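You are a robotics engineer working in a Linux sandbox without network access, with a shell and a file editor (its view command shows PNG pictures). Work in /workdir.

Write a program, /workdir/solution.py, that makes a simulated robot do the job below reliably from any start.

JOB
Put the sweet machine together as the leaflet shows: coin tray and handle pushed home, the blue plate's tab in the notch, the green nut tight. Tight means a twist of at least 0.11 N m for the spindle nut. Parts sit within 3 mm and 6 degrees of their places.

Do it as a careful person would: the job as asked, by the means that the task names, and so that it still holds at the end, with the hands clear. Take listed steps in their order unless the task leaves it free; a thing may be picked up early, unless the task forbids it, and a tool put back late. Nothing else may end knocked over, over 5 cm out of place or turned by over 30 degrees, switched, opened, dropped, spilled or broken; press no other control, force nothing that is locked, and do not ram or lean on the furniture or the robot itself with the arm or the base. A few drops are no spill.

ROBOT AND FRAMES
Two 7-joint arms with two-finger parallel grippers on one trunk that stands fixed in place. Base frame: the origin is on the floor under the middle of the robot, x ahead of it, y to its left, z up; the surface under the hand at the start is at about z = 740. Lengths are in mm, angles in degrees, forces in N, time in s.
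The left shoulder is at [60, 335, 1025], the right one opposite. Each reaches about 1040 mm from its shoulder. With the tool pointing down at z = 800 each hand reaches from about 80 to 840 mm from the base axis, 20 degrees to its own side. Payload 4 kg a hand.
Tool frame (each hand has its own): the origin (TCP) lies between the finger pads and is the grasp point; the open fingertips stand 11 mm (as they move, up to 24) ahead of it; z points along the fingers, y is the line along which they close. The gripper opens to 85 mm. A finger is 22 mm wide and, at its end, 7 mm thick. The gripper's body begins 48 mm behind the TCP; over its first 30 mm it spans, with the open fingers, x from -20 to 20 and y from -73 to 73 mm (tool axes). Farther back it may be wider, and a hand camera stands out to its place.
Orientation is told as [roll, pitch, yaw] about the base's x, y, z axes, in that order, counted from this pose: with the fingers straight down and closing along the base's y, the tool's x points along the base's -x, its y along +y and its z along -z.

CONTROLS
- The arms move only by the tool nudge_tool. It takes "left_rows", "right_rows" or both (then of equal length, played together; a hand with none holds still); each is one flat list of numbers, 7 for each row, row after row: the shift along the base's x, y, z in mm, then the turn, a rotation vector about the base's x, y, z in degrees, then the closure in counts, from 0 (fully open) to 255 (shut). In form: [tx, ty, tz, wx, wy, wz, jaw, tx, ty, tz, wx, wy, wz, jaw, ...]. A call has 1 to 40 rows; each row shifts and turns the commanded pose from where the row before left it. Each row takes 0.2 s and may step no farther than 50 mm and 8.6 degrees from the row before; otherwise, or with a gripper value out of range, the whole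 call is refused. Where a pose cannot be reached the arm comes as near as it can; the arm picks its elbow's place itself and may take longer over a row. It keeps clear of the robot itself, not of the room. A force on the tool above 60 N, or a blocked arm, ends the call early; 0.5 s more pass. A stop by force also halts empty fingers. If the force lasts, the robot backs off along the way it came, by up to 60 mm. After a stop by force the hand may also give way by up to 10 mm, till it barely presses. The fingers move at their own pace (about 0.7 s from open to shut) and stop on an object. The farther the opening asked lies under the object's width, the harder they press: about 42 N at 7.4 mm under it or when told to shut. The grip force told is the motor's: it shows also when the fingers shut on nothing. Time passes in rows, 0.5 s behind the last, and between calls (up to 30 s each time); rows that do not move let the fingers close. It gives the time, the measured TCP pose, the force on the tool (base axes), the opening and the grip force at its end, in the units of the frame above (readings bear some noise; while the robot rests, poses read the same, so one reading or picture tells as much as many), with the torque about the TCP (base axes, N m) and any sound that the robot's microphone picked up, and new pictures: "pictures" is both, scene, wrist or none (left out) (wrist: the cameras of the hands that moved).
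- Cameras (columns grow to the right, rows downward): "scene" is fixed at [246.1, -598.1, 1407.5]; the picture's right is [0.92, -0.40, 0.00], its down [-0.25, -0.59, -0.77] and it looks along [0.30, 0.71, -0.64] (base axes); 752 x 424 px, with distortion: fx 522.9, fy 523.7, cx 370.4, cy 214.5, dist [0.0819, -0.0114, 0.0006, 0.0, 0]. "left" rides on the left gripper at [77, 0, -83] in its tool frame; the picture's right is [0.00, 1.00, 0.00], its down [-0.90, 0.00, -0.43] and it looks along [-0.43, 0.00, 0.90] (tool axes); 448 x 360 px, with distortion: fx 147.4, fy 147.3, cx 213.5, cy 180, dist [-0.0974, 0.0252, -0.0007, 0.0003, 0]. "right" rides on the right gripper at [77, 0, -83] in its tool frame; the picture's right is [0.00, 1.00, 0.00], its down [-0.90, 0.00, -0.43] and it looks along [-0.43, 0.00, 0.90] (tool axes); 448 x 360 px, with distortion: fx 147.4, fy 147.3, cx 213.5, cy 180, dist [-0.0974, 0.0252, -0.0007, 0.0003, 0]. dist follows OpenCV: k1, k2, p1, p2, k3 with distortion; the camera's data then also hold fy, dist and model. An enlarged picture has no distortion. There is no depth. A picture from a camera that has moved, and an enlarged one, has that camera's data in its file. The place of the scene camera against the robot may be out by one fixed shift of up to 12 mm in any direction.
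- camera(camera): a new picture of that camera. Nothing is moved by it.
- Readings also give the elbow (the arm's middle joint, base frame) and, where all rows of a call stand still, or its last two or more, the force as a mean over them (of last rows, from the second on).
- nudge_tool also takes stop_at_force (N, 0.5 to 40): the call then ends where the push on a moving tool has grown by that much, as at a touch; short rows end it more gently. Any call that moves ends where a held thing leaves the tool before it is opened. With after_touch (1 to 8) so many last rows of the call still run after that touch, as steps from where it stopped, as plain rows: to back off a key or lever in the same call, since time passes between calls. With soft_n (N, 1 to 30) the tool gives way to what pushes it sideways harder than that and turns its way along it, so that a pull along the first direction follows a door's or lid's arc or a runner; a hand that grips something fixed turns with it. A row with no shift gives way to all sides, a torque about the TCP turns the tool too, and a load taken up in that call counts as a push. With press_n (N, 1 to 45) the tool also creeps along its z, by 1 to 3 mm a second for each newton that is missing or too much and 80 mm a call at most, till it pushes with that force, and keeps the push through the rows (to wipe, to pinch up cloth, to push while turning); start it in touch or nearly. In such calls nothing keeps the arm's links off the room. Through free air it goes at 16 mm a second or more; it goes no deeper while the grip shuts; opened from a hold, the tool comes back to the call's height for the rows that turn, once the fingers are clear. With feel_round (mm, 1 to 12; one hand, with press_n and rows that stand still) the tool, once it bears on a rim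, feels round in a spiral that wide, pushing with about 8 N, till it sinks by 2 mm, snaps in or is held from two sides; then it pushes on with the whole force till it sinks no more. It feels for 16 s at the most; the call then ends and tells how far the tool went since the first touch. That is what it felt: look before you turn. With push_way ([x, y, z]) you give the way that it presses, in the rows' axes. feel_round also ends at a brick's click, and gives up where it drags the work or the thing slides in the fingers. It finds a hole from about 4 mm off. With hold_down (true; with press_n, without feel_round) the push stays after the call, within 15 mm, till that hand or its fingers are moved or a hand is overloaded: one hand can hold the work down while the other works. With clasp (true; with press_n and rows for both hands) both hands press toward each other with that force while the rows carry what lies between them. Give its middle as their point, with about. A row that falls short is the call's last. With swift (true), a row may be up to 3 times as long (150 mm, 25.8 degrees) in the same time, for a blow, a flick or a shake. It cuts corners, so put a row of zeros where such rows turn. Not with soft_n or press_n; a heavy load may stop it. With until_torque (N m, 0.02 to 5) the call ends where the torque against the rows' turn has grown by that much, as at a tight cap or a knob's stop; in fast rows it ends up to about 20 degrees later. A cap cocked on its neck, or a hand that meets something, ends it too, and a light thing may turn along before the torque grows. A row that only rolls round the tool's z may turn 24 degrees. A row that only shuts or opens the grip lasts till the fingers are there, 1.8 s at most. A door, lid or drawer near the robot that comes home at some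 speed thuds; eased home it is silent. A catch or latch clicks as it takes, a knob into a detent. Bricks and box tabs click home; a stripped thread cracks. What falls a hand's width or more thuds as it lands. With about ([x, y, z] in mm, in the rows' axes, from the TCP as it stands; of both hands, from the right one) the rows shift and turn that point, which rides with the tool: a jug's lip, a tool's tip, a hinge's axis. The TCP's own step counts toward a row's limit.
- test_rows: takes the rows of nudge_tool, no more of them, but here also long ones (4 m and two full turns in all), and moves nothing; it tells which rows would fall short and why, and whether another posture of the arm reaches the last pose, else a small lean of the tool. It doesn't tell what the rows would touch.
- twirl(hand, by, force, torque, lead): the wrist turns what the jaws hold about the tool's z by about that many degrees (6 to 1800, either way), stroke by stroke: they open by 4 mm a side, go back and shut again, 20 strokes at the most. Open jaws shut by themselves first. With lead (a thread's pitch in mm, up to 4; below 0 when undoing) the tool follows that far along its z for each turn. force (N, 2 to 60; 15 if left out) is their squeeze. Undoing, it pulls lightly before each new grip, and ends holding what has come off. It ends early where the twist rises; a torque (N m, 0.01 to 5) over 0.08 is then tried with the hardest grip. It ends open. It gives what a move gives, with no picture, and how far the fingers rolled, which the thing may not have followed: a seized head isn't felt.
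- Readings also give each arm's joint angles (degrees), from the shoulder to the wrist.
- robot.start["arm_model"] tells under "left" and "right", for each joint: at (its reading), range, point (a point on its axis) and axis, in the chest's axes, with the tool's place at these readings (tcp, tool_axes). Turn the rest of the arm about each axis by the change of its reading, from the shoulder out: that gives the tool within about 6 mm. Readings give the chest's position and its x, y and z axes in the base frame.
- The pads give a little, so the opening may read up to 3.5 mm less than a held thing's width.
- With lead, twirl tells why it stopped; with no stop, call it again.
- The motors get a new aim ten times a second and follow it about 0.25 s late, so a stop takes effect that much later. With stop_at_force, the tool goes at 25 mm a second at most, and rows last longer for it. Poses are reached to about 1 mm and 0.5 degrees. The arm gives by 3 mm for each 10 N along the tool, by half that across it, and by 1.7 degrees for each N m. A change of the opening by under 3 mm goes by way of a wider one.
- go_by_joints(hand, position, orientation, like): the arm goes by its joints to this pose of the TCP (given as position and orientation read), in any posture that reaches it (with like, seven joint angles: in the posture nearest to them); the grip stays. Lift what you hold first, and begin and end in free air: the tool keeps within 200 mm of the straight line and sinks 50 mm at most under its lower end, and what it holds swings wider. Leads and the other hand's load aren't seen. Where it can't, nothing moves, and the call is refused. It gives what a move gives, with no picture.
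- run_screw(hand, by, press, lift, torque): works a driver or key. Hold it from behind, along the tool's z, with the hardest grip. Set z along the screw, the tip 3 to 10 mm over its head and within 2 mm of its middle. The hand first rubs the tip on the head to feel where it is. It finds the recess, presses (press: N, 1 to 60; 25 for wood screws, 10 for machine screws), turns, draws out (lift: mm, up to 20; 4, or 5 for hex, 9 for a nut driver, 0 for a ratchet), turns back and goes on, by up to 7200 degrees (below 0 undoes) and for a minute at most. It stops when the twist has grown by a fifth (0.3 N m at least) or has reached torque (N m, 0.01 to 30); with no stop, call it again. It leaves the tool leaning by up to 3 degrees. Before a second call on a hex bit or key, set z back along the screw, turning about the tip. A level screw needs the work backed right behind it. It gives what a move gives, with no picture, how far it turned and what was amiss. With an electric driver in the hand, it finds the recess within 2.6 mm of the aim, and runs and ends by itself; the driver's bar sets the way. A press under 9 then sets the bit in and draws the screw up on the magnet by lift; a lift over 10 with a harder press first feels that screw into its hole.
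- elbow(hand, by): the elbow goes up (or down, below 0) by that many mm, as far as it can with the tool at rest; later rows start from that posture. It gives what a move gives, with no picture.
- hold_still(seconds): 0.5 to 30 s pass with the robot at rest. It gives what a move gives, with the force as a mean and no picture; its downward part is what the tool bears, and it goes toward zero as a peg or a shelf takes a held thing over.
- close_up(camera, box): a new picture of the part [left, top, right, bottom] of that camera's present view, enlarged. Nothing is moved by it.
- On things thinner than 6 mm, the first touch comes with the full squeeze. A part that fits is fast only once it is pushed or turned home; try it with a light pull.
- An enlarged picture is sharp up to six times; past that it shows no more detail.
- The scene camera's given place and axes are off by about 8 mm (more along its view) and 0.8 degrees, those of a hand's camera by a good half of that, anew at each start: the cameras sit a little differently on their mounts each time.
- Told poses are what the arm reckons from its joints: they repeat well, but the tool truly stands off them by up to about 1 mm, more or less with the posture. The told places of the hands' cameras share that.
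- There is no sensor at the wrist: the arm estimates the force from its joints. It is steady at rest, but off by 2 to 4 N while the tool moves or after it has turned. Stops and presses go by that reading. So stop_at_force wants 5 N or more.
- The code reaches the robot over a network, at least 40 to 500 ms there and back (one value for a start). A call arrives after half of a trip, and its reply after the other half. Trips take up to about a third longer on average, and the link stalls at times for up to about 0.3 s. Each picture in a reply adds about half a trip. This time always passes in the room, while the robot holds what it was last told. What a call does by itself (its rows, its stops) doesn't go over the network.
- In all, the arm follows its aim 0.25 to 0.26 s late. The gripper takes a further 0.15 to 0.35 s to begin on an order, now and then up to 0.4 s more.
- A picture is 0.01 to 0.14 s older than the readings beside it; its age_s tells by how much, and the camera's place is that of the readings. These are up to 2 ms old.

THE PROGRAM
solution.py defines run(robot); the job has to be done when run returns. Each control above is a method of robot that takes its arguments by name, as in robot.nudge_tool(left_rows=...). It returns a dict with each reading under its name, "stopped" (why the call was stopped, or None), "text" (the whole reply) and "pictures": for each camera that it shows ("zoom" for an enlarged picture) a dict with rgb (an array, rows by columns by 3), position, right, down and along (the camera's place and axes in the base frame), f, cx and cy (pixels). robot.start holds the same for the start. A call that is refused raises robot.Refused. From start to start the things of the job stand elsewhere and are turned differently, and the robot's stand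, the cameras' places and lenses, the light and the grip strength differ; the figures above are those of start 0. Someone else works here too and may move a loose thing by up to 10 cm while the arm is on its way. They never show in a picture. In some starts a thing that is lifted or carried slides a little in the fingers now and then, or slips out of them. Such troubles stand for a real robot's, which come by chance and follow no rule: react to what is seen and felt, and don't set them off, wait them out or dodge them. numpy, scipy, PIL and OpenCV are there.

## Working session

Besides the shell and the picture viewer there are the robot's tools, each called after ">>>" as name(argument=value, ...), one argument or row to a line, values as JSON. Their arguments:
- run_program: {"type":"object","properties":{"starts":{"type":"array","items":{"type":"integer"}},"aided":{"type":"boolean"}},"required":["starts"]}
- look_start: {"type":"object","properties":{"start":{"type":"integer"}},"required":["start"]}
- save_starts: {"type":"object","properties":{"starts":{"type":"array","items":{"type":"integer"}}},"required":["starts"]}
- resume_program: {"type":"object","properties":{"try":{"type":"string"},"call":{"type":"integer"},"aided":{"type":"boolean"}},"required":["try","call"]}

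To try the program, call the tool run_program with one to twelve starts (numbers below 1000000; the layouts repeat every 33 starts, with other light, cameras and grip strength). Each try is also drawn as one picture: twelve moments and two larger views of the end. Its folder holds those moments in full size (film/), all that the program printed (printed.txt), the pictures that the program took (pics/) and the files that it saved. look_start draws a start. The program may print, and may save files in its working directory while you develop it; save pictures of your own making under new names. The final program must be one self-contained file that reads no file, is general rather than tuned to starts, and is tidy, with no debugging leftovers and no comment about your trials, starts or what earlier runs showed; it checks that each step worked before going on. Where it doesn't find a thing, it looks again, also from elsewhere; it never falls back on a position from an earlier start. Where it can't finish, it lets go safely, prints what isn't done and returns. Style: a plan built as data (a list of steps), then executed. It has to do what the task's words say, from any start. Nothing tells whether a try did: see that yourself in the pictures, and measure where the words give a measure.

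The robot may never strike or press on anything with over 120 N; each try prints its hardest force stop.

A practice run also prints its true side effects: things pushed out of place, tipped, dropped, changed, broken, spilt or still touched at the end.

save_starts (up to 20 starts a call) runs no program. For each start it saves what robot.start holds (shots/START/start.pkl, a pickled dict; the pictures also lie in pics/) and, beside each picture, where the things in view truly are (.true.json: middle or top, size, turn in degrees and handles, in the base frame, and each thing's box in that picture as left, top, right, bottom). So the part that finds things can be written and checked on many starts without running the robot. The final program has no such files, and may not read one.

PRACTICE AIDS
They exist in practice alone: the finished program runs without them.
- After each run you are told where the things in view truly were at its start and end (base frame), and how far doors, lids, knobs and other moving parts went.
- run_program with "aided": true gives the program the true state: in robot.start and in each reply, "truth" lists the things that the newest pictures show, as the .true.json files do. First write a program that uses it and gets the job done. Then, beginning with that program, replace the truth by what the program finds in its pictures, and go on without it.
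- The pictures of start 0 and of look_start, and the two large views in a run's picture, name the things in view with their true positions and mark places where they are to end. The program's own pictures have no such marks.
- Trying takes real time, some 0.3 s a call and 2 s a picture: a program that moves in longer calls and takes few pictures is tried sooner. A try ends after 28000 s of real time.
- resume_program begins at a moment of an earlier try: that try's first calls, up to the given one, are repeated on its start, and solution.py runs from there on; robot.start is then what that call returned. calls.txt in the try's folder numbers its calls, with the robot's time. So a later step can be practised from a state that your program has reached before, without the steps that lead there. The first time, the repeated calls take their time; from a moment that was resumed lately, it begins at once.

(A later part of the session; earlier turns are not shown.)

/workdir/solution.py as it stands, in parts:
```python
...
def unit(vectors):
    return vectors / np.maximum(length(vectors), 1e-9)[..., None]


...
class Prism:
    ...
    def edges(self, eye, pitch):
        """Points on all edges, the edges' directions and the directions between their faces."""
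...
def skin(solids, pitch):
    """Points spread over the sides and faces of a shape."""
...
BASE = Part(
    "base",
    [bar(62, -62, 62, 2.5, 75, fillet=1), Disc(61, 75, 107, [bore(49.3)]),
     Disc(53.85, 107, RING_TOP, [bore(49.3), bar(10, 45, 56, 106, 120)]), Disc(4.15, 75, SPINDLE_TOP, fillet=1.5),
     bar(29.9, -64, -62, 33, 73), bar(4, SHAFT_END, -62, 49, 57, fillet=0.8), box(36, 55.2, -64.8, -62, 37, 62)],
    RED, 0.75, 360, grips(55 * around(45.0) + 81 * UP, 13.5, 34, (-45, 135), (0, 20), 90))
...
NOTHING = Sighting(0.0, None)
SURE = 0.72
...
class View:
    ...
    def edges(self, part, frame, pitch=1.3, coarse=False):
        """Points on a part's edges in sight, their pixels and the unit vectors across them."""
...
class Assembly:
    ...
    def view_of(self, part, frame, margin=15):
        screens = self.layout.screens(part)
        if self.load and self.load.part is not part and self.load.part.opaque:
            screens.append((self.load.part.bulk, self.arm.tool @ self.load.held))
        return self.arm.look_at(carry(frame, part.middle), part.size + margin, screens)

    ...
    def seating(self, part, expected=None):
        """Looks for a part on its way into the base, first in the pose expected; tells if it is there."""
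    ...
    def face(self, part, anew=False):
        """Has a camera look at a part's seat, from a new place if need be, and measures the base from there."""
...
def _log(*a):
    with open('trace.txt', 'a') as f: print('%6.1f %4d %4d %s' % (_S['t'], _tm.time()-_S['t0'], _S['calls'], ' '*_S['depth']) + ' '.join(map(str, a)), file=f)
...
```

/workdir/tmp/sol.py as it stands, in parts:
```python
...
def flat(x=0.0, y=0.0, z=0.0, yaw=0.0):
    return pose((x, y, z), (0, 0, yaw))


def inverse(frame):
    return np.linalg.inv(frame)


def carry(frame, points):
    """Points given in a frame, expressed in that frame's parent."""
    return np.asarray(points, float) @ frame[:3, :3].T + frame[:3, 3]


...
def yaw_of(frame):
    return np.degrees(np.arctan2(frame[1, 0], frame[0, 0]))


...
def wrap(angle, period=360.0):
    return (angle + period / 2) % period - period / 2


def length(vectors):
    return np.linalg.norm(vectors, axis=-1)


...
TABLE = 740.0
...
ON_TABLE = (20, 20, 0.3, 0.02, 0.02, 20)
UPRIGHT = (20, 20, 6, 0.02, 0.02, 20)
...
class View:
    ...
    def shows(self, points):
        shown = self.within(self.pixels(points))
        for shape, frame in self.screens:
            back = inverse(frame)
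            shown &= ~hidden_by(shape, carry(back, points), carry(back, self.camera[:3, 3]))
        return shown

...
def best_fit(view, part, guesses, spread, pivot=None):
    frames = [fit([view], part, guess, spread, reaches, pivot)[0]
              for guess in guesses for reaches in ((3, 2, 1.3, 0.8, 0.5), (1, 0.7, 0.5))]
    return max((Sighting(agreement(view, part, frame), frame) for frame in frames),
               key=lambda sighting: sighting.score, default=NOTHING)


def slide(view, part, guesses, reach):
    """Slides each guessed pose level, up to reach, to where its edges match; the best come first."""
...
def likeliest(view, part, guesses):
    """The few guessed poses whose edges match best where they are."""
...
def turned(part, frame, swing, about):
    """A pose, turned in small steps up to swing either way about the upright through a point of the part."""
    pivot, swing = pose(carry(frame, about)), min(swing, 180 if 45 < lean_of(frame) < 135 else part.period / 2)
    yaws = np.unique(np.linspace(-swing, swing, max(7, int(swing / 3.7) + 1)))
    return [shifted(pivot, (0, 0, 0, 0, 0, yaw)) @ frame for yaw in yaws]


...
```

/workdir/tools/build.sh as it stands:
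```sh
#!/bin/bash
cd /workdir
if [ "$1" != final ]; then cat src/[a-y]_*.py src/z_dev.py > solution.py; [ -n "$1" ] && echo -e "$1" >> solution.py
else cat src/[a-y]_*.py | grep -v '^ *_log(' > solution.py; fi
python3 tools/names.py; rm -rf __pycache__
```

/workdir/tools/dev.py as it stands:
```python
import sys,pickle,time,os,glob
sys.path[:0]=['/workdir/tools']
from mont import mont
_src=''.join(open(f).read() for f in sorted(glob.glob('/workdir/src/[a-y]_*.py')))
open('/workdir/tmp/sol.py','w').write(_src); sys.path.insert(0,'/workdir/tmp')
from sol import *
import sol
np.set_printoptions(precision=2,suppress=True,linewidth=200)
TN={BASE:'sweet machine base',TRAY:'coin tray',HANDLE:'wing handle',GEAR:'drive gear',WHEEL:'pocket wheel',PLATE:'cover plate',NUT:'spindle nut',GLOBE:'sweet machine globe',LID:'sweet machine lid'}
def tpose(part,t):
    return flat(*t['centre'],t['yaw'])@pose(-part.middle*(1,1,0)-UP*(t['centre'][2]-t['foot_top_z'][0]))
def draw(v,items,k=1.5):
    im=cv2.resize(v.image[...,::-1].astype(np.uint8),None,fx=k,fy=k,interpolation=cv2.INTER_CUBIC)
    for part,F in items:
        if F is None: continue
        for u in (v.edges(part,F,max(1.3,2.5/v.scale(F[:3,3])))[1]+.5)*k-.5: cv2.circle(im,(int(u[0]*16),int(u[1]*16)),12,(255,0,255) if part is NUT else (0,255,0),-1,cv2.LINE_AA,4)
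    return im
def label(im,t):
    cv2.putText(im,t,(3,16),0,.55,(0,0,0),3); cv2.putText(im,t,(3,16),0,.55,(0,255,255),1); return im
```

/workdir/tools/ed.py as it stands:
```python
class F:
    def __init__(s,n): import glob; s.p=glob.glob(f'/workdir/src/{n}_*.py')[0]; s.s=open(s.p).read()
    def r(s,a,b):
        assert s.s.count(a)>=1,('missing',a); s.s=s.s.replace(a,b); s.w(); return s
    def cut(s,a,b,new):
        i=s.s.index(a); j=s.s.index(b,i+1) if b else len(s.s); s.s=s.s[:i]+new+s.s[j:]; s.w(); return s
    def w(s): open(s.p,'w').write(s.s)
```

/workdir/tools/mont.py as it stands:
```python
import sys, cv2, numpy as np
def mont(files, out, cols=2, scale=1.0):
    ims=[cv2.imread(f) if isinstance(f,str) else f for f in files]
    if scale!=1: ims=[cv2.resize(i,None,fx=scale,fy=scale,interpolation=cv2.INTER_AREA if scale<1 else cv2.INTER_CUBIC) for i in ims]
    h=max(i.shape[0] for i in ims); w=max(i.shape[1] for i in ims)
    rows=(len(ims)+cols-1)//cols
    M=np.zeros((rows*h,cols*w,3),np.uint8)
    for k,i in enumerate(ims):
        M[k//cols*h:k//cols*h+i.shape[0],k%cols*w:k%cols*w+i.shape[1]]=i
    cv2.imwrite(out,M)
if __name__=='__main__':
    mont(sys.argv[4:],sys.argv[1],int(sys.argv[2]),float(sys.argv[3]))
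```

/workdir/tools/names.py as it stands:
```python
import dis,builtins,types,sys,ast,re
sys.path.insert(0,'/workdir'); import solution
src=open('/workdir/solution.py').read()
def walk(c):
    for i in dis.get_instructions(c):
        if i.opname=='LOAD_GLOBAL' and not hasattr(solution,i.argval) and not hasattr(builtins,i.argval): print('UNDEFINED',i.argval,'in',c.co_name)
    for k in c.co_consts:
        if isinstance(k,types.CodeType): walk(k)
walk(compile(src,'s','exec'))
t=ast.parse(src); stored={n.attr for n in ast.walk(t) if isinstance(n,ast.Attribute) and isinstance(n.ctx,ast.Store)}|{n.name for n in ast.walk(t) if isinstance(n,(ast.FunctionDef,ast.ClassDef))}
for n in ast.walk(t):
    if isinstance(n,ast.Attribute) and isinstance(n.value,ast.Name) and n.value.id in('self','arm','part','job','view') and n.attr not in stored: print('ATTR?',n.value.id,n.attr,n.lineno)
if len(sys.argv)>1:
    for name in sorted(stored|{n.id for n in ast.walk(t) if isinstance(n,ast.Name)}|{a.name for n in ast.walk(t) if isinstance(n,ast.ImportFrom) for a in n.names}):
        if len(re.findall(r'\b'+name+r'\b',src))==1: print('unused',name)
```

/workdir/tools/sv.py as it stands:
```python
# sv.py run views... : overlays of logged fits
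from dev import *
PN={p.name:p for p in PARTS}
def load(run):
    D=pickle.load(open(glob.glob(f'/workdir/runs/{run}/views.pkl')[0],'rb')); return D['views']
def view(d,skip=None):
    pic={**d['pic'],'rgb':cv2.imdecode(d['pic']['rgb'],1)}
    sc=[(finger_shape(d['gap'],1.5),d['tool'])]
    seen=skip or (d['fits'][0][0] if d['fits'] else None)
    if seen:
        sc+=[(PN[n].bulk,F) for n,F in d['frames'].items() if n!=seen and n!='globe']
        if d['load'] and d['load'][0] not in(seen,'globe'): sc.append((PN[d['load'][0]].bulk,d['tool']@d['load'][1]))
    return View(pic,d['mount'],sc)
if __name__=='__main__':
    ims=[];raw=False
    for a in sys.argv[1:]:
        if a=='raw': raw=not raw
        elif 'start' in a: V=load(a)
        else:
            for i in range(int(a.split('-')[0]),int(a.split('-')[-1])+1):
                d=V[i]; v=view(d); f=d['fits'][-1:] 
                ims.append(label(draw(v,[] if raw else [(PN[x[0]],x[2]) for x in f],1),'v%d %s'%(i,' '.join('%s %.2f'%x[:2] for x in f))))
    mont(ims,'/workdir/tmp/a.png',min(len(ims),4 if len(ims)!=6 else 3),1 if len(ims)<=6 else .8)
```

```bash
cd /workdir/tools && cat > tilts.py <<'EOF'
from sv import *
import glob,collections
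C=collections.defaultdict(list)
for n in sys.argv[1:]:
    for d in sorted(glob.glob(f'/workdir/runs/{n}_start*')):
        T=load(d.split('/')[-1])[-1]['truth']
        for k in ('coin tray','wing handle','drive gear','pocket wheel','cover plate','spindle nut','sweet machine globe','sweet machine lid'): C[k].append(T[k]['tilt'])
        for k in ('coin tray','wing handle','cover plate'): C['yaw '+k].append((T[k]['yaw']-T['sweet machine base']['yaw']+180)%360-180)
for k,v in C.items(): print(k,sorted(collections.Counter(v).items()))
print(T['wing handle'])
EOF
python3 tilts.py 030 032 035 043 044 047; cd ..; f=runs/047_start50/trace.txt; n=$(grep -n "TROUBLE" $f | head -1 | cut -d: -f1); sed -n "$n,$((n+70))p" $f | grep "FIT\|> shift\|> take\|> fit_part\|< best\|> put_down" | cut -c1-7,17-130 | head -24
```

```text
coin tray [(0, 40)]
wing handle [(4, 40)]
drive gear [(0, 40)]
pocket wheel [(0, 40)]
cover plate [(2, 40)]
spindle nut [(0, 40)]
sweet machine globe [(0, 40)]
sweet machine lid [(0, 40)]
yaw coin tray [(-1.0, 5), (0.0, 33), (1.0, 2)]
yaw wing handle [(-1.0, 2), (0.0, 34), (1.0, 4)]
yaw cover plate [(-3.0, 9), (-2.0, 12), (-1.0, 15), (0.0, 2), (1.0, 2)]
{'name': 'wing handle', 'centre': [570.0, -29.0, 792.0], 'size': [44.0, 28.0, 16.0], 'yaw': -112.0, 'tilt': 4, 'foot_top_z': [784.0, 801.0]}
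 187.9      FIT v47 lid 1.09 [704.2 -43.1 740.4] y-1.1 l0.0 n1 TRUE d[-0.8 -0.1] y-86 l0 z740
 187.9      FIT v48 globe 0.28 [309.6 -37.4 740.0] y0.0 l0.0 n1 TRUE d[-396.4 -335.4] y-100 l0 z740
 187.9      FIT v49 globe 0.29 [309.8 -37.4 740.0] y0.0 l0.0 n1 TRUE d[-396.2 -335.4] y-100 l0 z740
 187.9      FIT v50 cover plate 1.11 [495.8 -24.2 740.0] y-167.5 l0.0 n3 TRUE d[-0.2 2.5] y-167 l0 z740
 187.9      FIT v51 coin tray 0.90 [553.5 66.2 740.0] y-83.3 l0.0 n3 TRUE d[0.3 1.1] y-85 l0 z740
 187.9      FIT v52 wing handle 0.62 [644.4 -213.5 740.0] y-98.7 l0.0 n3 TRUE d[159.3 -425.5] y-90 l0 z740
 202.4      FIT v54 base 1.03 [712.5 116.4 740.7] y94.1 l0.0 n3 TRUE d[17.4 1.0] y-86 l0 z740
 202.4      FIT v54 base 1.03 [712.5 116.3 740.7] y-85.7 l0.0 n1 TRUE d[-0.5 -0.3] y-86 l0 z740
 202.4      FIT v55 globe 1.22 [704.9 297.2 740.0] y0.6 l0.0 n1 TRUE d[-1.1 -0.8] y-100 l0 z740
 202.4      FIT v56 pocket wheel 1.06 [547.7 291.9 740.0] y51.0 l0.0 n3 TRUE d[-1.2 -1.0] y-39 l0 z740
 202.4      FIT v57 drive gear 0.96 [427.6 279.6 740.1] y-6.4 l0.0 n3 TRUE d[-1.3 -2.4] y33 l0 z740
 202.4      FIT v58 spindle nut 1.08 [462.9 138.3 740.0] y-18.6 l0.0 n3 TRUE d[-1.1 -1.7] y-64 l0 z740
 202.4      FIT v58 spindle nut 0.50 [473.5 129.7 753.9] y-132.9 l90.0 n3 TRUE d[9.5 -10.3] y-64 l0 z740
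 202.4      FIT v58 spindle nut 0.77 [462.2 138.1 756.0] h164.5 t0.0 n3 TRUE d[-1.8 -1.9] y-64 l0 z740
 202.4      FIT v59 wing handle 1.16 [484.3 210.8 740.0] y-90.1 l0.0 n3 TRUE d[-0.8 -1.2] y-90 l0 z740
 202.4    < best_stand Stand(0.5 [712.5 116.3 740.0] y-85.7 l0.0 ())
 202.4  > fit_part coin tray
 202.4   > take coin tray .
 216.8       FIT v60 coin tray 1.18 [553.0 64.5 739.7] y-84.7 l0.0 n3 TRUE d[-0.2 -0.5] y-85 l0 z740
 229.7       FIT v61 base 1.03 [711.8 117.6 741.3] y-85.3 l0.0 n3 TRUE d[-1.1 0.8] y-86 l0 z740
 229.7       FIT v62 coin tray 1.22 [558.6 104.6 796.5] y-85.4 l0.1 n5 TRUE d[0.4 0.5] y-86 l0 z797
 229.7       FIT v62 coin tray 1.31 [558.2 104.4 795.7] y-85.4 l1.1 n5 TRUE d[-0.0 0.4] y-86 l0 z797
 238.1       FIT v63 coin tray 1.22 [596.9 106.6 746.3] y-85.5 l0.1 n5 TRUE d[0.7 -0.4] y-86 l0 z746
 238.1       FIT v63 coin tray 1.32 [596.4 106.6 745.4] y-85.4 l1.3 n5 TRUE d[0.2 -0.5] y-86 l0 z746
```

```bash
cd /workdir/tools && python3 sv.py 047_start50 32 38 39 31 | head -5; ls; head -c 1800 sv.py
```

```text
build.sh
cal.py
cal2.py
dev.py
ed.py
gates.py
lay.py
lay2.py
logm.py
m1.py
m2.py
m3.py
m4.py
mont.py
moved.py
names.py
off.py
post.py
q.py
ref2.py
refine.py
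state.py
sum.sh
sv.py
t1.py
t10.py
t11.py
t2.py
t3.py
t4.py
t5.py
t6.py
t7.py
t8.py
t9.py
th.py
tilts.py
tr.sh
vis0.py
# sv.py run views... : overlays of logged fits
from dev import *
PN={p.name:p for p in PARTS}
def load(run):
    D=pickle.load(open(glob.glob(f'/workdir/runs/{run}/views.pkl')[0],'rb')); return D['views']
def view(d,skip=None):
    pic={**d['pic'],'rgb':cv2.imdecode(d['pic']['rgb'],1)}
    sc=[(finger_shape(d['gap'],1.5),d['tool'])]
    seen=skip or (d['fits'][0][0] if d['fits'] else None)
    if seen:
        sc+=[(PN[n].bulk,F) for n,F in d['frames'].items() if n!=seen and n!='globe']
        if d['load'] and d['load'][0] not in(seen,'globe'): sc.append((PN[d['load'][0]].bulk,d['tool']@d['load'][1]))
    return View(pic,d['mount'],sc)
if __name__=='__main__':
    ims=[];raw=False
    for a in sys.argv[1:]:
        if a=='raw': raw=not raw
        elif 'start' in a: V=load(a)
        else:
            for i in range(int(a.split('-')[0]),int(a.split('-')[-1])+1):
                d=V[i]; v=view(d); f=d['fits'][-1:] 
                ims.append(label(draw(v,[] if raw else [(PN[x[0]],x[2]) for x in f],1),'v%d %s'%(i,' '.join('%s %.2f'%x[:2] for x in f))))
    mont(ims,'/workdir/tmp/a.png',min(len(ims),4 if len(ims)!=6 else 3),1 if len(ims)<=6 else .8)
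```

View /workdir/tmp/a.png

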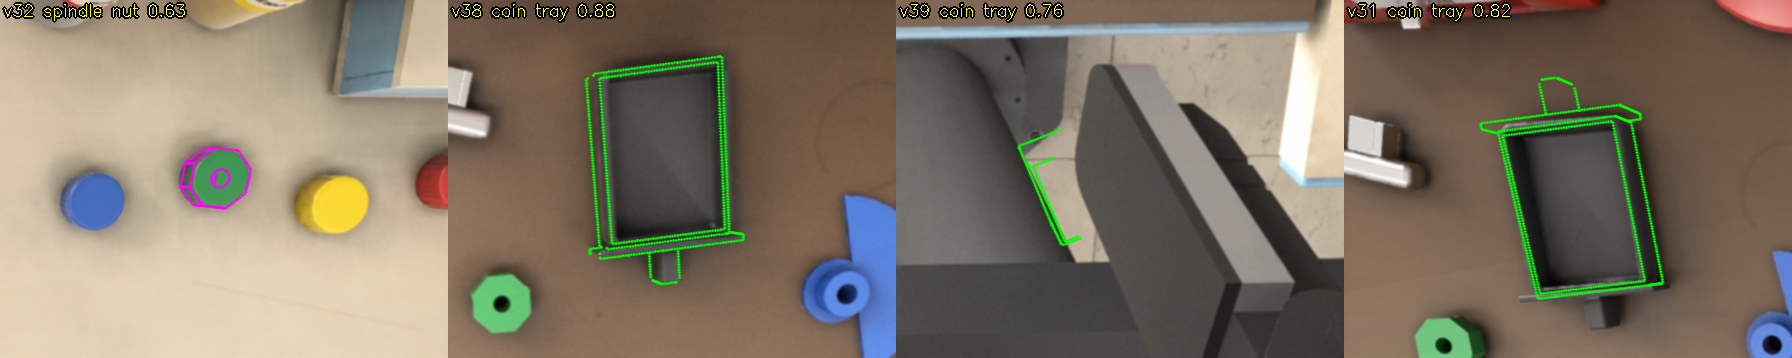

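```bash
cd /workdir/tools && cat > t12.py <<'EOF'
from sv import *
import glob,collections
from multiprocessing import Pool
TN={'base':'sweet machine base','globe':'sweet machine globe','lid':'sweet machine lid'}
def one(d):
    out=[]
    for i,e in enumerate(load(d.split('/')[-1])):
        for n,s,F,g,spread in e['fits']:
            t=e['truth'].get(TN.get(n,n)); p=PN[n]
            if spread not in (ON_TABLE,UPRIGHT) or F is None or not t or n=='base' or s<.55: continue
            dd=length(carry(F,p.middle)[:2]-t['centre'][:2]); dy=abs(wrap(yaw_of(F)-t['yaw'])) if p.period==360 else 0
            if dd>28 or dy>15:
                sh=view(e).shows(carry(F,p.skin)).mean()
                if sh>.6: out.append((n,round(s,2),d[-11:],i,int(dd),int(dy),spread==UPRIGHT,F[:2,3].astype(int).tolist()))
    return out
ds=[d for n in sys.argv[1:] for d in sorted(glob.glob(f'/workdir/runs/{n}_start*'))]
R=sorted(sum(Pool(2).map(one,ds),[]),reverse=True)
for n in PN:
    r=[x for x in R if x[0]==n]; print(n,len(r))
    for x in r[:9]:
        if x[1]>.66: print('   ',x[1:])
EOF
python3 t12.py 035 043 044 047 | head -60
```

```text
base 0
lid 3
    (0.95, '047_start49', 120, 160, 0, False, [663, 47])
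    (0.94, '047_start49', 126, 160, 0, False, [663, 47])
    (0.94, '047_start49', 114, 160, 0, False, [663, 47])
globe 0
pocket wheel 0
cover plate 0
drive gear 0
coin tray 8
    (1.03, '047_start52', 11, 17, 179, True, [510, 101])
    (1.0, '047_start52', 11, 17, 179, True, [509, 101])
    (0.96, '035_start33', 4, 23, 179, True, [428, -88])
    (0.95, '035_start40', 4, 22, 179, True, [468, -37])
    (0.92, '035_start41', 4, 18, 179, True, [582, -40])
    (0.82, '047_start50', 31, 20, 178, False, [572, 68])
spindle nut 2
wing handle 10
    (0.72, '047_start52', 5, 452, 57, True, [661, -242])
    (0.7, '044_start47', 7, 389, 122, True, [652, -264])
    (0.69, '047_start52', 5, 450, 56, True, [659, -240])
    (0.67, '047_start52', 30, 445, 65, False, [663, -233])
```

```bash
cd /workdir && cat > /tmp/e.py <<'EOF'
from ed import F
F('c').r('''    guesses = [again.frame for first in rough[:3] for again in slide(view, part, [first.frame], reach / 3)]
''', '''    reversed_ = [other for other in rough if abs(yaw_of(other.frame @ inverse(rough[0].frame))) > 135]
    guesses = [again.frame for first in rough[:3] + reversed_[:2] for again in slide(view, part, [first.frame], reach / 3)]
'''.replace('reversed_','opposite'))
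EOF
cd tools && PYTHONPATH=.:$PYTHONPATH python3 /tmp/e.py; head -12 dev.py | cut -c1-150; cat > t13.py <<'EOF'
from sv import *
import glob,collections
from multiprocessing import Pool
def one(d):
    out=[]
    for i,e in enumerate(load(d.split('/')[-1])):
        for n,s,F,g,spread in e['fits']:
            t=e['truth'].get(n); p=PN[n]
            if spread not in (ON_TABLE,) or F is None or not t or n!='coin tray': continue
            if length(carry(F,p.middle)[:2]-t['centre'][:2])>28 or t['foot_top_z'][0]>742: continue
            v=view(e); G=flat(*carry(F,p.middle)[:2],TABLE)
            rough=slide(v,p,turned(p,G,180,p.middle),15)
            sc=[]
            for ok in (1,0):
                rr=[o for o in rough if (abs(wrap(yaw_of(o.frame)-t['yaw']))<90)==ok][:2]
                sc.append((best_fit(v,p,[a.frame for f in rr for a in slide(v,p,[f.frame],5)],spread).score, rr[0].score))
            out.append((round(sc[0][0]-sc[1][0],2),round(sc[0][0],2),round(float(sc[0][1]-sc[1][1]),2),d[-11:],i,int(e['tool'][2,3])))
    return out
ds=[d for n in sys.argv[1:] for d in sorted(glob.glob(f'/workdir/runs/{n}_start*'))]
R=sorted(sum(Pool(2).map(one,ds),[]))
print(len(R)); [print(r) for r in R[:10]]; print([r for r in R if r[-1]<900][:4])
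EOF
time python3 t13.py 035 043 044 047 | head -20
```

```text
import sys,pickle,time,os,glob
sys.path[:0]=['/workdir/tools']
from mont import mont
_src=''.join(open(f).read() for f in sorted(glob.glob('/workdir/src/[a-y]_*.py')))
open('/workdir/tmp/sol.py','w').write(_src); sys.path.insert(0,'/workdir/tmp')
from sol import *
import sol
np.set_printoptions(precision=2,suppress=True,linewidth=200)
TN={BASE:'sweet machine base',TRAY:'coin tray',HANDLE:'wing handle',GEAR:'drive gear',WHEEL:'pocket wheel',PLATE:'cover plate',NUT:'spindle nut',GLOBE
def tpose(part,t):
    return flat(*t['centre'],t['yaw'])@pose(-part.middle*(1,1,0)-UP*(t['centre'][2]-t['foot_top_z'][0]))
def draw(v,items,k=1.5):
93
(-0.1, 0.76, 0.05, '047_start70', 42, 1068)
(-0.1, 0.92, 0.09, '047_start69', 38, 824)
(-0.03, 0.82, 0.18, '047_start67', 30, 1069)
(-0.03, 0.85, 0.15, '047_start50', 38, 1071)
(-0.03, 0.88, 0.16, '035_start33', 28, 1068)
(-0.01, 0.88, 0.17, '047_start67', 42, 822)
(0.01, 0.81, 0.13, '043_start48', 28, 1069)
(0.01, 0.88, 0.09, '047_start68', 28, 1068)
(0.04, 0.84, 0.16, '043_start48', 40, 820)
(0.04, 0.88, 0.06, '043_start35', 26, 1068)
[(-0.1, 0.92, 0.09, '047_start69', 38, 824), (-0.01, 0.88, 0.17, '047_start67', 42, 822), (0.04, 0.84, 0.16, '043_start48', 40, 820), (0.08, 1.0, 0.06, '047_start68', 60, 823)]
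real	0m57.104s
user	1m49.957s
sys	0m0.319s
```

```bash
cd /workdir/tools && cat > /tmp/e.py <<'EOF'
from ed import F
F('c').r('''    opposite = [other for other in rough if abs(yaw_of(other.frame @ inverse(rough[0].frame))) > 135]
''','').r('rough[:3] + opposite[:2]','rough[:3]')
EOF
PYTHONPATH=.:$PYTHONPATH python3 /tmp/e.py; sed -i 's/p.middle),15)/p.middle),28)/; s/^R=sorted(\(.*\))$/R=sorted(\1,key=lambda r:r[2])/' t13.py; python3 t13.py 035 043 044 047 | head -12; python3 sv.py 047_start69 38 047_start67 42 043_start48 40 047_start70 42
```

```text
93
(0.17, 1.1, -0.05, '043_start36', 39, 823)
(0.17, 1.01, -0.05, '047_start67', 43, 821)
(0.15, 1.12, -0.02, '035_start33', 40, 822)
(0.25, 1.14, -0.02, '047_start69', 37, 821)
(0.21, 0.96, -0.01, '035_start39', 30, 1069)
(0.15, 1.01, 0.0, '035_start34', 81, 822)
(0.12, 0.93, 0.0, '047_start50', 31, 1068)
(0.09, 0.95, 0.01, '047_start68', 59, 823)
(-0.1, 0.92, 0.01, '047_start69', 38, 824)
(0.17, 0.96, 0.03, '035_start34', 80, 822)
[(0.17, 1.1, -0.05, '043_start36', 39, 823), (0.17, 1.01, -0.05, '047_start67', 43, 821), (0.15, 1.12, -0.02, '035_start33', 40, 822), (0.25, 1.14, -0.02, '047_start69', 37, 821)]
```

View /workdir/tmp/a.png

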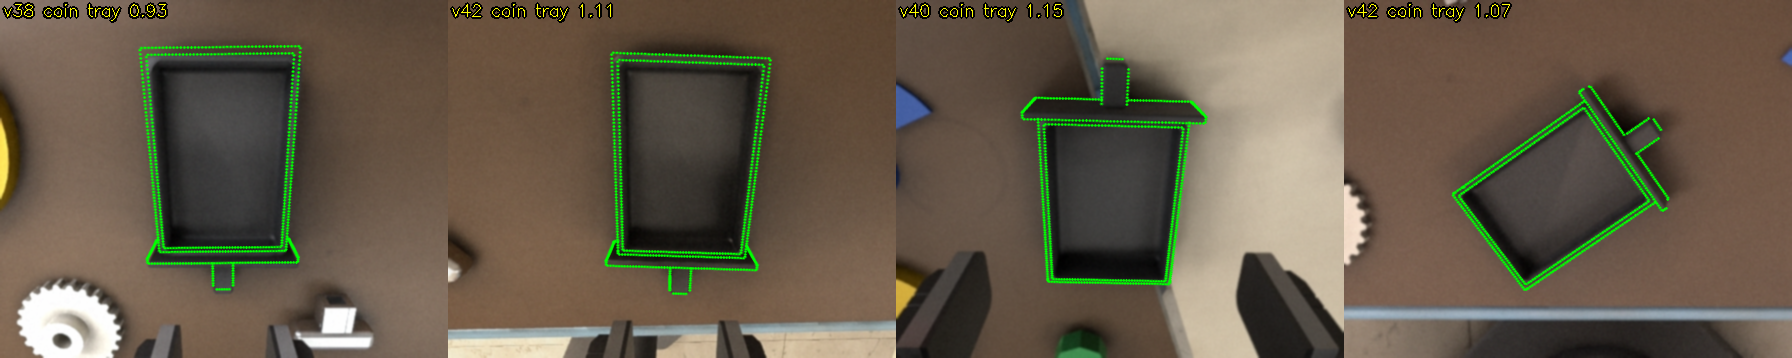

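```bash
cd /workdir/tools && cat > t13.py <<'EOF'
from sv import *
import glob,collections
from multiprocessing import Pool
NEAR=[flat(x,y,0,w) for x,y,w in product((-2.4,-1.2,0,1.2,2.4),(-3.6,-2.4,-1.2,0,1.2,2.4,3.6),(-2,0,2))]
STAR=[flat()]+[flat(x=s) for s in (-2.4,2.4)]+[flat(y=s) for s in (-2.4,2.4)]+[flat(yaw=s) for s in (-2.5,2.5)]
def one(d):
    out=[]
    for i,e in enumerate(load(d.split('/')[-1])):
        for n,s,F,g,spread in e['fits']:
            t=e['truth'].get(n); p=PN[n]
            if spread not in (ON_TABLE,) or F is None or not t or n!='coin tray': continue
            if length(carry(F,p.middle)[:2]-t['centre'][:2])>28 or t['foot_top_z'][0]>742: continue
            v=view(e); r=[]
            Fs=sorted([F,F@flat(0,18,0,180)],key=lambda G:abs(wrap(yaw_of(G)-t['yaw'])))
            for m in (0,1):
                t0=time.time()
                f=[best_fit(v,p,[G@D for D in STAR] if m else likeliest(v,p,[G@D for D in NEAR]),spread) for G in Fs]
                r+=[f[0].score-f[1].score,f[0].score,wrap(yaw_of(f[0].frame)-t['yaw']),time.time()-t0]
            out.append((np.round(r+[s,wrap(yaw_of(F)-t['yaw'])],2).tolist(),d[-11:],i,int(e['tool'][2,3])))
    return out
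ds=[d for n in sys.argv[1:] for d in sorted(glob.glob(f'/workdir/runs/{n}_start*'))]
R=sum(Pool(2).map(one,ds),[]); A=np.array([r[0] for r in R])
print(len(R)); print(np.percentile(A,[0,3,10,50,90,100],axis=0)); [print(r) for r in sorted(R)[:4]]
EOF
time python3 t13.py 035 043 044 047 | head -20
```

```text
93
[[   0.04    0.9    -0.99    1.49    0.05    0.86   -0.93    1.13    0.75 -178.31]
 [   0.08    0.94   -0.73    1.5     0.08    0.95   -0.73    1.19    0.81   -1.92]
 [   0.11    0.97   -0.51    1.62    0.12    0.98   -0.54    1.23    0.88   -0.77]
 [   0.25    1.14   -0.03    1.96    0.26    1.14    0.03    1.52    1.08    0.01]
 [   0.37    1.24    0.56    2.52    0.38    1.25    0.54    1.91    1.22    1.3 ]
 [   0.49    1.31    0.87    2.72    0.48    1.31    1.21    2.36    1.28    3.63]]
([0.04, 0.9, 0.42, 2.31, 0.3, 1.06, 0.52, 1.51, 1.12, 0.47], '044_start47', 32, 1070)
([0.04, 0.99, 0.17, 1.5, 0.06, 0.99, 0.17, 1.13, 0.95, 0.01], '035_start38', 30, 1068)
([0.07, 0.94, 0.82, 1.79, 0.06, 0.94, -0.05, 1.43, 0.88, 2.8], '047_start68', 28, 1068)
([0.08, 0.94, 0.61, 2.55, 0.05, 0.94, 0.75, 1.92, 0.88, 1.97], '047_start50', 38, 1071)
real	3m7.306s
user	5m27.533s
sys	0m0.411s
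```

```bash
cd /workdir/tools && cat > /tmp/e.py <<'EOF'
from ed import F
F('b').r('''    Falls are the turns by which it may come to lie otherwise; the rescues are the grips to stand it up again.
''','''    Lookalikes are the shifts and turns after which it shows much the same edges.
    Falls are the turns by which it may come to lie otherwise; the rescues are the grips to stand it up again.
''').r('falls=(), rescues=()):','lookalikes=(), falls=(), rescues=()):').r('''        self.skin = skin(self.bulk, 10)
''','''        self.lookalikes, self.skin = lookalikes, skin(self.bulk, 10)
''').r('''    seat=(0, -31.6, 5.3))''','''    seat=(0, -31.6, 5.3),
    lookalikes=[way_round @ flat(x, y, 0, yaw) for way_round in (flat(), flat(y=18, yaw=180))
                for x, y, yaw in 2.4 * np.vstack([np.zeros(3), np.eye(3), -np.eye(3)])])''')
F('c').r('''    found = best_fit(view, part, guesses, spread)
    if part is BASE''','''    found = best_fit(view, part, guesses, spread)
    if part.lookalikes and found.score > 0.6:
        return best_fit(view, part, [found.frame @ other for other in part.lookalikes], spread)
    if part is BASE''')
F('f').r('''        found = NOTHING
        if expected is not None:
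            found = best_fit(self.view_of(part, expected), part, [expected], spread, expected)
''','''
        def best_of(view, guesses):
            sightings = [best_fit(view, part, [guess], spread, guess) for guess in guesses]
            possible = [seen for seen in sightings if carry(inverse(seat), seen.frame[:3, 3]) @ unit(way) > -4.5]
            return max(possible, key=lambda seen: seen.score, default=NOTHING)

        found = NOTHING if expected is None else best_of(self.view_of(part, expected), [expected])
''').r('''            found = max([found] + [best_fit(view, part, [guess], spread, guess) for guess in likeliest(view, part, guesses)],
                        key=lambda sighting: sighting.score)
''','''            found = max(found, best_of(view, likeliest(view, part, guesses)), key=lambda seen: seen.score)
''').r('''        if found.score < (SURE if expected is None else 0.6):
''','''        _log('SEATING', part.name, '%.2f' % found.score, expected is None)
        if found.score < (SURE if expected is None else 0.6):
''')
EOF
PYTHONPATH=.:$PYTHONPATH python3 /tmp/e.py; cd ..; grep -h VERIFY runs/04[347]*/trace.txt runs/035*/trace.txt | sed 's/.*VERIFY //' | python3 -c "
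import sys,re,collections,numpy as np
D=collections.defaultdict(list)
for l in sys.stdin: D[l.split(' [')[0]].append([float(x) for x in re.findall(r'-?\d+\.\d',l)])
for k,v in D.items(): v=np.array(v); print(k,len(v),v.min(0),v.max(0))"
cat > tmp/absent.py <<'EOF'
_fp = Assembly.fit_part
_seen=set()
def _fit_part(self, part):
    if part not in _seen:
        _seen.add(part)
        with suppress(Trouble):
            keep=self.frames.pop(part); self.frames[part]=keep
            self.face(part, anew=True); self.seating(part); self.frames[part]=keep
    return _fp(self, part)
PLAN = [st._replace(action=_fit_part) if st.action is _fp else st for st in PLAN]
EOF
tools/build.sh; cat tmp/absent.py >> solution.py
```

```text
coin tray 57 [-1.  -2.4  0.  -0.4  0.  -0.5 -0.4] [1.7 0.5 0.  1.4 0.  0.9 2.5]
wing handle 56 [-0.8 -1.6 -0.   0.  -0.  -0.1 -0.5] [ 0.5  0.5 -0.   0.3 -0.   0.2  1.7]
drive gear 28 [-0.4 -0.4 -1.9 -1.  -1.3 -0.  -1.6] [  0.5   0.3   1.8   1.5   1.6 120.6   2.2]
pocket wheel 28 [  -0.5   -0.6   -1.2   -0.5   -0.3 -180.    -1. ] [  0.7   0.6   1.5   0.6   0.3 179.7   1.9]
cover plate 56 [-0.4 -0.3 -2.5 -5.3 -2.4 -2.7 -5.9] [0.3 0.3 3.  0.7 2.3 1.8 2.4]
spindle nut 56 [-0.1 -0.1 -0.3 -2.3 -1.2 -0.3 -0.1] [ 1.000e-01 -0.000e+00  2.000e+00  1.400e+00  8.000e-01  1.356e+02
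  2.200e+00]
globe 28 [-0.7 -1.2 -0.9 -0.2 -0.4 29.7 -0.6] [  1.2   1.    1.6   0.4   0.3 120.2   1.9]
lid 28 [-0.7 -1.2 -1.9 -0.3 -0.3 59.8 -1.4] [  1.4   0.8   1.6   0.8   0.8 149.9   1.8]
```

>>> run_program(
  starts=[49,72,73,74,75,76],
  aided=true,
)

```text
start 49: the program ran to its end; ended at 867 s after 460 calls; force stops 0; side effects: none; picture: runs/048_start49/film.png
truly, at the start (base frame, mm): sweet machine base middle [711.0, 26.0, 813.0], turned -102.0 degrees; coin tray middle [574.0, -10.0, 753.0], turned 5.0 degrees; wing handle middle [550.0, 79.0, 748.0], turned 180.0 degrees; drive gear middle [447.0, 67.0, 749.0], turned -35.0 degrees; pocket wheel middle [573.0, 210.0, 751.0], turned 105.0 degrees; cover plate middle [566.0, -161.0, 747.0], turned -11.0 degrees; sweet machine globe middle [743.0, 208.0, 790.0], turned -92.0 degrees; sweet machine lid middle [748.0, -137.0, 761.0], turned -89.0 degrees; spindle nut middle [449.0, -113.0, 748.0], turned -88.0 degrees; bottle cap middle [582.0, -330.0, 749.0], turned 90.0 degrees; square post middle [640.0, 330.0, 841.0], turned -90.0 degrees; small soy sauce bottle middle [685.0, -310.0, 801.0], turned 3.0 degrees; brass thumb nut middle [535.0, 300.0, 748.0], turned 90.0 degrees; brass thumb nut middle [500.0, 360.0, 748.0], turned 90.0 degrees; bottle cap middle [594.0, -390.0, 749.0], turned 90.0 degrees; small cooking oil bottle middle [685.0, -385.0, 801.0], turned -16.0 degrees
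truly, at the end (base frame, mm): sweet machine base middle [655.0, 46.0, 813.0], turned -101.0 degrees; coin tray middle [631.0, 48.0, 758.0], turned -101.0 degrees; wing handle middle [586.0, 59.0, 792.0], turned -101.0 degrees; drive gear middle [664.0, 44.0, 824.0], turned -45.0 degrees; pocket wheel middle [663.0, 44.0, 844.0], turned 79.0 degrees; cover plate middle [682.0, 41.0, 862.0], turned -103.0 degrees; sweet machine globe middle [665.0, 44.0, 897.0], turned -102.0 degrees; sweet machine lid middle [664.0, 44.0, 960.0], turned -69.0 degrees; spindle nut middle [664.0, 44.0, 878.0], turned -101.0 degrees; peg hook middle [567.0, 501.0, 769.0], turned -90.0 degrees; peg hook middle [567.0, 567.0, 769.0], turned -90.0 degrees; hook bar middle [472.0, 600.0, 753.0], turned -90.0 degrees; bottle cap middle [582.0, -450.0, 749.0], turned 90.0 degrees; bottle cap middle [594.0, -510.0, 749.0], turned 90.0 degrees; brass thumb nut middle [500.0, 360.0, 748.0], turned 90.0 degrees; square post middle [640.0, 330.0, 841.0], turned -90.0 degrees
see that the coin tray is still home: cannot get at the coin tray
The sweet machine is put together.
t 867.2 real 705 views 127

start 72: the program ran to its end; ended at 896 s after 464 calls; force stops 0; side effects: none; picture: runs/048_start72/film.png
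truly, at the start (base frame, mm): sweet machine base middle [556.0, -40.0, 813.0], turned 81.0 degrees; coin tray middle [395.0, -100.0, 753.0], turned 145.0 degrees; wing handle middle [435.0, 91.0, 748.0], turned -171.0 degrees; drive gear middle [393.0, 30.0, 749.0], turned -90.0 degrees; pocket wheel middle [454.0, 191.0, 751.0], turned -41.0 degrees; cover plate middle [706.0, 11.0, 747.0], turned -92.0 degrees; sweet machine globe middle [636.0, 158.0, 790.0], turned -61.0 degrees; sweet machine lid middle [639.0, -200.0, 762.0], turned -2.0 degrees; spindle nut middle [331.0, 54.0, 748.0], turned -177.0 degrees; square post middle [540.0, 330.0, 841.0], turned -90.0 degrees; brass thumb nut middle [435.0, 300.0, 748.0], turned 90.0 degrees; square post middle [620.0, 330.0, 841.0], turned -90.0 degrees; small soy sauce bottle middle [585.0, -310.0, 801.0], turned 3.0 degrees; brass thumb nut middle [400.0, 360.0, 748.0], turned 90.0 degrees; bottle cap middle [482.0, -330.0, 749.0], turned 90.0 degrees; small fish sauce bottle middle [660.0, -310.0, 801.0], turned 10.0 degrees
truly, at the end (base frame, mm): sweet machine base middle [545.0, -48.0, 813.0], turned -49.0 degrees; coin tray middle [527.0, -62.0, 758.0], turned -49.0 degrees; wing handle middle [491.0, -94.0, 792.0], turned -50.0 degrees; drive gear middle [553.0, -42.0, 824.0], turned -84.0 degrees; pocket wheel middle [552.0, -42.0, 844.0], turned -49.0 degrees; cover plate middle [566.0, -30.0, 862.0], turned -50.0 degrees; sweet machine globe middle [553.0, -42.0, 897.0], turned -80.0 degrees; sweet machine lid middle [553.0, -43.0, 960.0], turned 8.0 degrees; spindle nut middle [552.0, -42.0, 878.0], turned 175.0 degrees; peg hook middle [467.0, 501.0, 769.0], turned -90.0 degrees; square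 post middle [540.0, 330.0, 841.0], turned -90.0 degrees; peg hook middle [467.0, 567.0, 769.0], turned -90.0 degrees; bottle cap middle [494.0, -510.0, 749.0], turned 90.0 degrees; bottle cap middle [482.0, -450.0, 749.0], turned 90.0 degrees; small cooking oil bottle middle [585.0, -385.0, 801.0], turned -16.0 degrees; bottle cap middle [494.0, -390.0, 749.0], turned 90.0 degrees
The sweet machine is put together.
t 895.6 real 696 views 115

start 73: the program ran to its end; ended at 685 s after 378 calls; force stops 0; side effects: none; picture: runs/048_start73/film.png
truly, at the start (base frame, mm): sweet machine base middle [675.0, -70.0, 813.0], turned -90.0 degrees; coin tray middle [460.0, -16.0, 753.0], turned -171.0 degrees; wing handle middle [572.0, -177.0, 748.0], turned -87.0 degrees; drive gear middle [407.0, 112.0, 749.0], turned -3.0 degrees; pocket wheel middle [520.0, 109.0, 751.0], turned -95.0 degrees; cover plate middle [554.0, -274.0, 747.0], turned 75.0 degrees; sweet machine globe middle [700.0, 101.0, 790.0], turned 27.0 degrees; sweet machine lid middle [693.0, -247.0, 761.0], turned -92.0 degrees; spindle nut middle [503.0, -142.0, 748.0], turned -74.0 degrees; square post middle [590.0, 230.0, 841.0], turned -90.0 degrees; brass thumb nut middle [485.0, 200.0, 748.0], turned 90.0 degrees; brass thumb nut middle [450.0, 260.0, 748.0], turned 90.0 degrees; square post middle [670.0, 230.0, 841.0], turned -90.0 degrees; small soy sauce bottle middle [635.0, -410.0, 801.0], turned 3.0 degrees; bottle cap middle [532.0, -430.0, 749.0], turned 90.0 degrees; post block middle [630.0, 230.0, 754.0], turned -90.0 degrees
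truly, at the end (base frame, mm): sweet machine base middle [675.0, -70.0, 813.0], turned -90.0 degrees; coin tray middle [652.0, -72.0, 758.0], turned -90.0 degrees; wing handle middle [605.0, -70.0, 792.0], turned -91.0 degrees; drive gear middle [685.0, -70.0, 824.0], turned -5.0 degrees; pocket wheel middle [685.0, -71.0, 844.0], turned -91.0 degrees; cover plate middle [703.0, -71.0, 862.0], turned -93.0 degrees; sweet machine globe middle [685.0, -70.0, 897.0], turned 32.0 degrees; sweet machine lid middle [686.0, -70.0, 960.0], turned -93.0 degrees; spindle nut middle [684.0, -70.0, 878.0], turned -90.0 degrees; peg hook middle [517.0, 467.0, 769.0], turned -90.0 degrees; peg hook middle [517.0, 533.0, 769.0], turned -90.0 degrees; hook bar middle [422.0, 500.0, 753.0], turned -90.0 degrees; peg hook middle [517.0, 401.0, 769.0], turned -90.0 degrees; bottle cap middle [544.0, -490.0, 749.0], turned 90.0 degrees; hook rest middle [545.0, 500.0, 754.0], turned -90.0 degrees; bottle cap middle [532.0, -550.0, 749.0], turned 90.0 degrees
The sweet machine is put together.
t 685.2 real 584 views 108

start 74: the program ran to its end; ended at 1055 s after 605 calls; force stops 0; side effects: none; picture: runs/048_start74/film.png
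truly, at the start (base frame, mm): sweet machine base middle [725.0, -40.0, 813.0], turned -103.0 degrees; coin tray middle [565.0, -43.0, 753.0], turned -85.0 degrees; wing handle middle [535.0, 36.0, 748.0], turned -38.0 degrees; drive gear middle [457.0, 211.0, 749.0], turned -119.0 degrees; pocket wheel middle [566.0, 163.0, 751.0], turned -12.0 degrees; cover plate middle [525.0, -149.0, 747.0], turned -18.0 degrees; sweet machine globe middle [748.0, 148.0, 790.0], turned -22.0 degrees; sweet machine lid middle [722.0, -233.0, 762.0], turned 53.0 degrees; spindle nut middle [449.0, 3.0, 748.0], turned -92.0 degrees; square post middle [640.0, 280.0, 841.0], turned -90.0 degrees; brass thumb nut middle [535.0, 250.0, 748.0], turned 90.0 degrees; brass thumb nut middle [500.0, 310.0, 748.0], turned 90.0 degrees; square post middle [720.0, 280.0, 841.0], turned -90.0 degrees; post block middle [680.0, 280.0, 754.0], turned -90.0 degrees; peg hook middle [567.0, 451.0, 769.0], turned -90.0 degrees; peg hook middle [567.0, 517.0, 769.0], turned -90.0 degrees
truly, at the end (base frame, mm): sweet machine base middle [668.0, -62.0, 813.0], turned -103.0 degrees; coin tray middle [646.0, -55.0, 758.0], turned -102.0 degrees; wing handle middle [599.0, -46.0, 792.0], turned -102.0 degrees; drive gear middle [677.0, -64.0, 824.0], turned -108.0 degrees; pocket wheel middle [677.0, -64.0, 844.0], turned -12.0 degrees; cover plate middle [695.0, -67.0, 862.0], turned -103.0 degrees; sweet machine globe middle [678.0, -63.0, 897.0], turned -26.0 degrees; sweet machine lid middle [678.0, -63.0, 960.0], turned 70.0 degrees; spindle nut middle [677.0, -64.0, 878.0], turned -102.0 degrees; hook bar middle [472.0, 550.0, 753.0], turned -90.0 degrees; peg hook middle [567.0, 517.0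, 769.0], turned -90.0 degrees; peg hook middle [567.0, 451.0, 769.0], turned -90.0 degrees; bottle cap middle [582.0, -500.0, 749.0], turned 90.0 degrees; peg hook middle [567.0, 583.0, 769.0], turned -90.0 degrees; bottle cap middle [594.0, -440.0, 749.0], turned 90.0 degrees; hook rest middle [595.0, 550.0, 754.0], turned -90.0 degrees
push the coin tray home: the coin tray does not lie in the fingers as it should
tighten the nut: the nut does not come tight
The sweet machine is put together.
t 1054.8 real 842 views 138

start 75: the program ran to its end; ended at 870 s after 428 calls; force stops 0; side effects: none; picture: runs/048_start75/film.png
truly, at the start (base frame, mm): sweet machine base middle [621.0, 95.0, 813.0], turned -94.0 degrees; coin tray middle [478.0, 26.0, 753.0], turned -23.0 degrees; wing handle middle [468.0, 127.0, 748.0], turned 56.0 degrees; drive gear middle [344.0, 298.0, 749.0], turned 46.0 degrees; pocket wheel middle [493.0, 251.0, 751.0], turned -55.0 degrees; cover plate middle [496.0, -97.0, 747.0], turned 92.0 degrees; sweet machine globe middle [665.0, 243.0, 790.0], turned 88.0 degrees; sweet machine lid middle [648.0, -80.0, 761.0], turned -139.0 degrees; spindle nut middle [377.0, 51.0, 748.0], turned 79.0 degrees; square post middle [540.0, 380.0, 841.0], turned -90.0 degrees; small soy sauce bottle middle [585.0, -260.0, 801.0], turned 3.0 degrees; bottle cap middle [482.0, -280.0, 749.0], turned 90.0 degrees; square post middle [620.0, 380.0, 841.0], turned -90.0 degrees; small fish sauce bottle middle [660.0, -260.0, 801.0], turned 10.0 degrees; small cooking oil bottle middle [585.0, -335.0, 801.0], turned -16.0 degrees; bottle cap middle [494.0, -340.0, 749.0], turned 90.0 degrees
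truly, at the end (base frame, mm): sweet machine base middle [620.0, 95.0, 813.0], turned -95.0 degrees; coin tray middle [597.0, 97.0, 758.0], turned -95.0 degrees; wing handle middle [550.0, 102.0, 792.0], turned -95.0 degrees; drive gear middle [630.0, 94.0, 824.0], turned 50.0 degrees; pocket wheel middle [630.0, 94.0, 844.0], turned -95.0 degrees; cover plate middle [648.0, 93.0, 862.0], turned -96.0 degrees; sweet machine globe middle [629.0, 94.0, 897.0], turned 84.0 degrees; sweet machine lid middle [629.0, 94.0, 960.0], turned -144.0 degrees; spindle nut middle [629.0, 94.0, 878.0], turned 85.0 degrees; square post middle [540.0, 380.0, 841.0], turned -90.0 degrees; peg hook middle [467.0, 551.0, 769.0], turned -90.0 degrees; bottle cap middle [494.0, -460.0, 749.0], turned 90.0 degrees; square post middle [620.0, 380.0, 841.0], turned -90.0 degrees; bottle cap middle [482.0, -400.0, 749.0], turned 90.0 degrees; peg hook middle [467.0, 617.0, 769.0], turned -90.0 degrees; brass thumb nut middle [400.0, 410.0, 748.0], turned 90.0 degrees
The sweet machine is put together.
t 869.5 real 675 views 113

start 76: the program ran to its end; ended at 797 s after 428 calls; force stops 0; side effects: none; picture: runs/048_start76/film.png
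truly, at the start (base frame, mm): sweet machine base middle [666.0, 38.0, 813.0], turned -92.0 degrees; coin tray middle [424.0, -174.0, 753.0], turned -104.0 degrees; wing handle middle [536.0, 11.0, 748.0], turned -107.0 degrees; drive gear middle [494.0, 85.0, 749.0], turned 76.0 degrees; pocket wheel middle [509.0, 220.0, 751.0], turned 2.0 degrees; cover plate middle [573.0, -103.0, 747.0], turned 18.0 degrees; sweet machine globe middle [710.0, 196.0, 790.0], turned -75.0 degrees; sweet machine lid middle [727.0, -128.0, 761.0], turned -86.0 degrees; spindle nut middle [467.0, -32.0, 748.0], turned -27.0 degrees; square post middle [590.0, 330.0, 841.0], turned -90.0 degrees; square post middle [670.0, 330.0, 841.0], turned -90.0 degrees; brass thumb nut middle [485.0, 300.0, 748.0], turned 90.0 degrees; brass thumb nut middle [450.0, 360.0, 748.0], turned 90.0 degrees; post block middle [630.0, 330.0, 754.0], turned -90.0 degrees; peg hook middle [517.0, 501.0, 769.0], turned -90.0 degrees; small soy sauce bottle middle [635.0, -310.0, 801.0], turned 3.0 degrees
truly, at the end (base frame, mm): sweet machine base middle [666.0, 38.0, 813.0], turned -92.0 degrees; coin tray middle [642.0, 40.0, 758.0], turned -92.0 degrees; wing handle middle [595.0, 40.0, 792.0], turned -92.0 degrees; drive gear middle [675.0, 37.0, 824.0], turned 83.0 degrees; pocket wheel middle [674.0, 38.0, 844.0], turned -1.0 degrees; cover plate middle [693.0, 36.0, 862.0], turned -95.0 degrees; sweet machine globe middle [675.0, 37.0, 897.0], turned -77.0 degrees; sweet machine lid middle [676.0, 38.0, 960.0], turned -55.0 degrees; spindle nut middle [675.0, 37.0, 878.0], turned -47.0 degrees; peg hook middle [517.0, 501.0, 769.0], turned -90.0 degrees; peg hook middle [517.0, 567.0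, 769.0], turned -90.0 degrees; bottle cap middle [532.0, -450.0, 749.0], turned 90.0 degrees; bottle cap middle [544.0, -510.0, 749.0], turned 90.0 degrees; square post middle [590.0, 330.0, 841.0], turned -90.0 degrees; hook bar middle [422.0, 600.0, 753.0], turned -90.0 degrees; bottle cap middle [544.0, -390.0, 749.0], turned 90.0 degrees
The sweet machine is put together.
t 797.2 real 618 views 113
```

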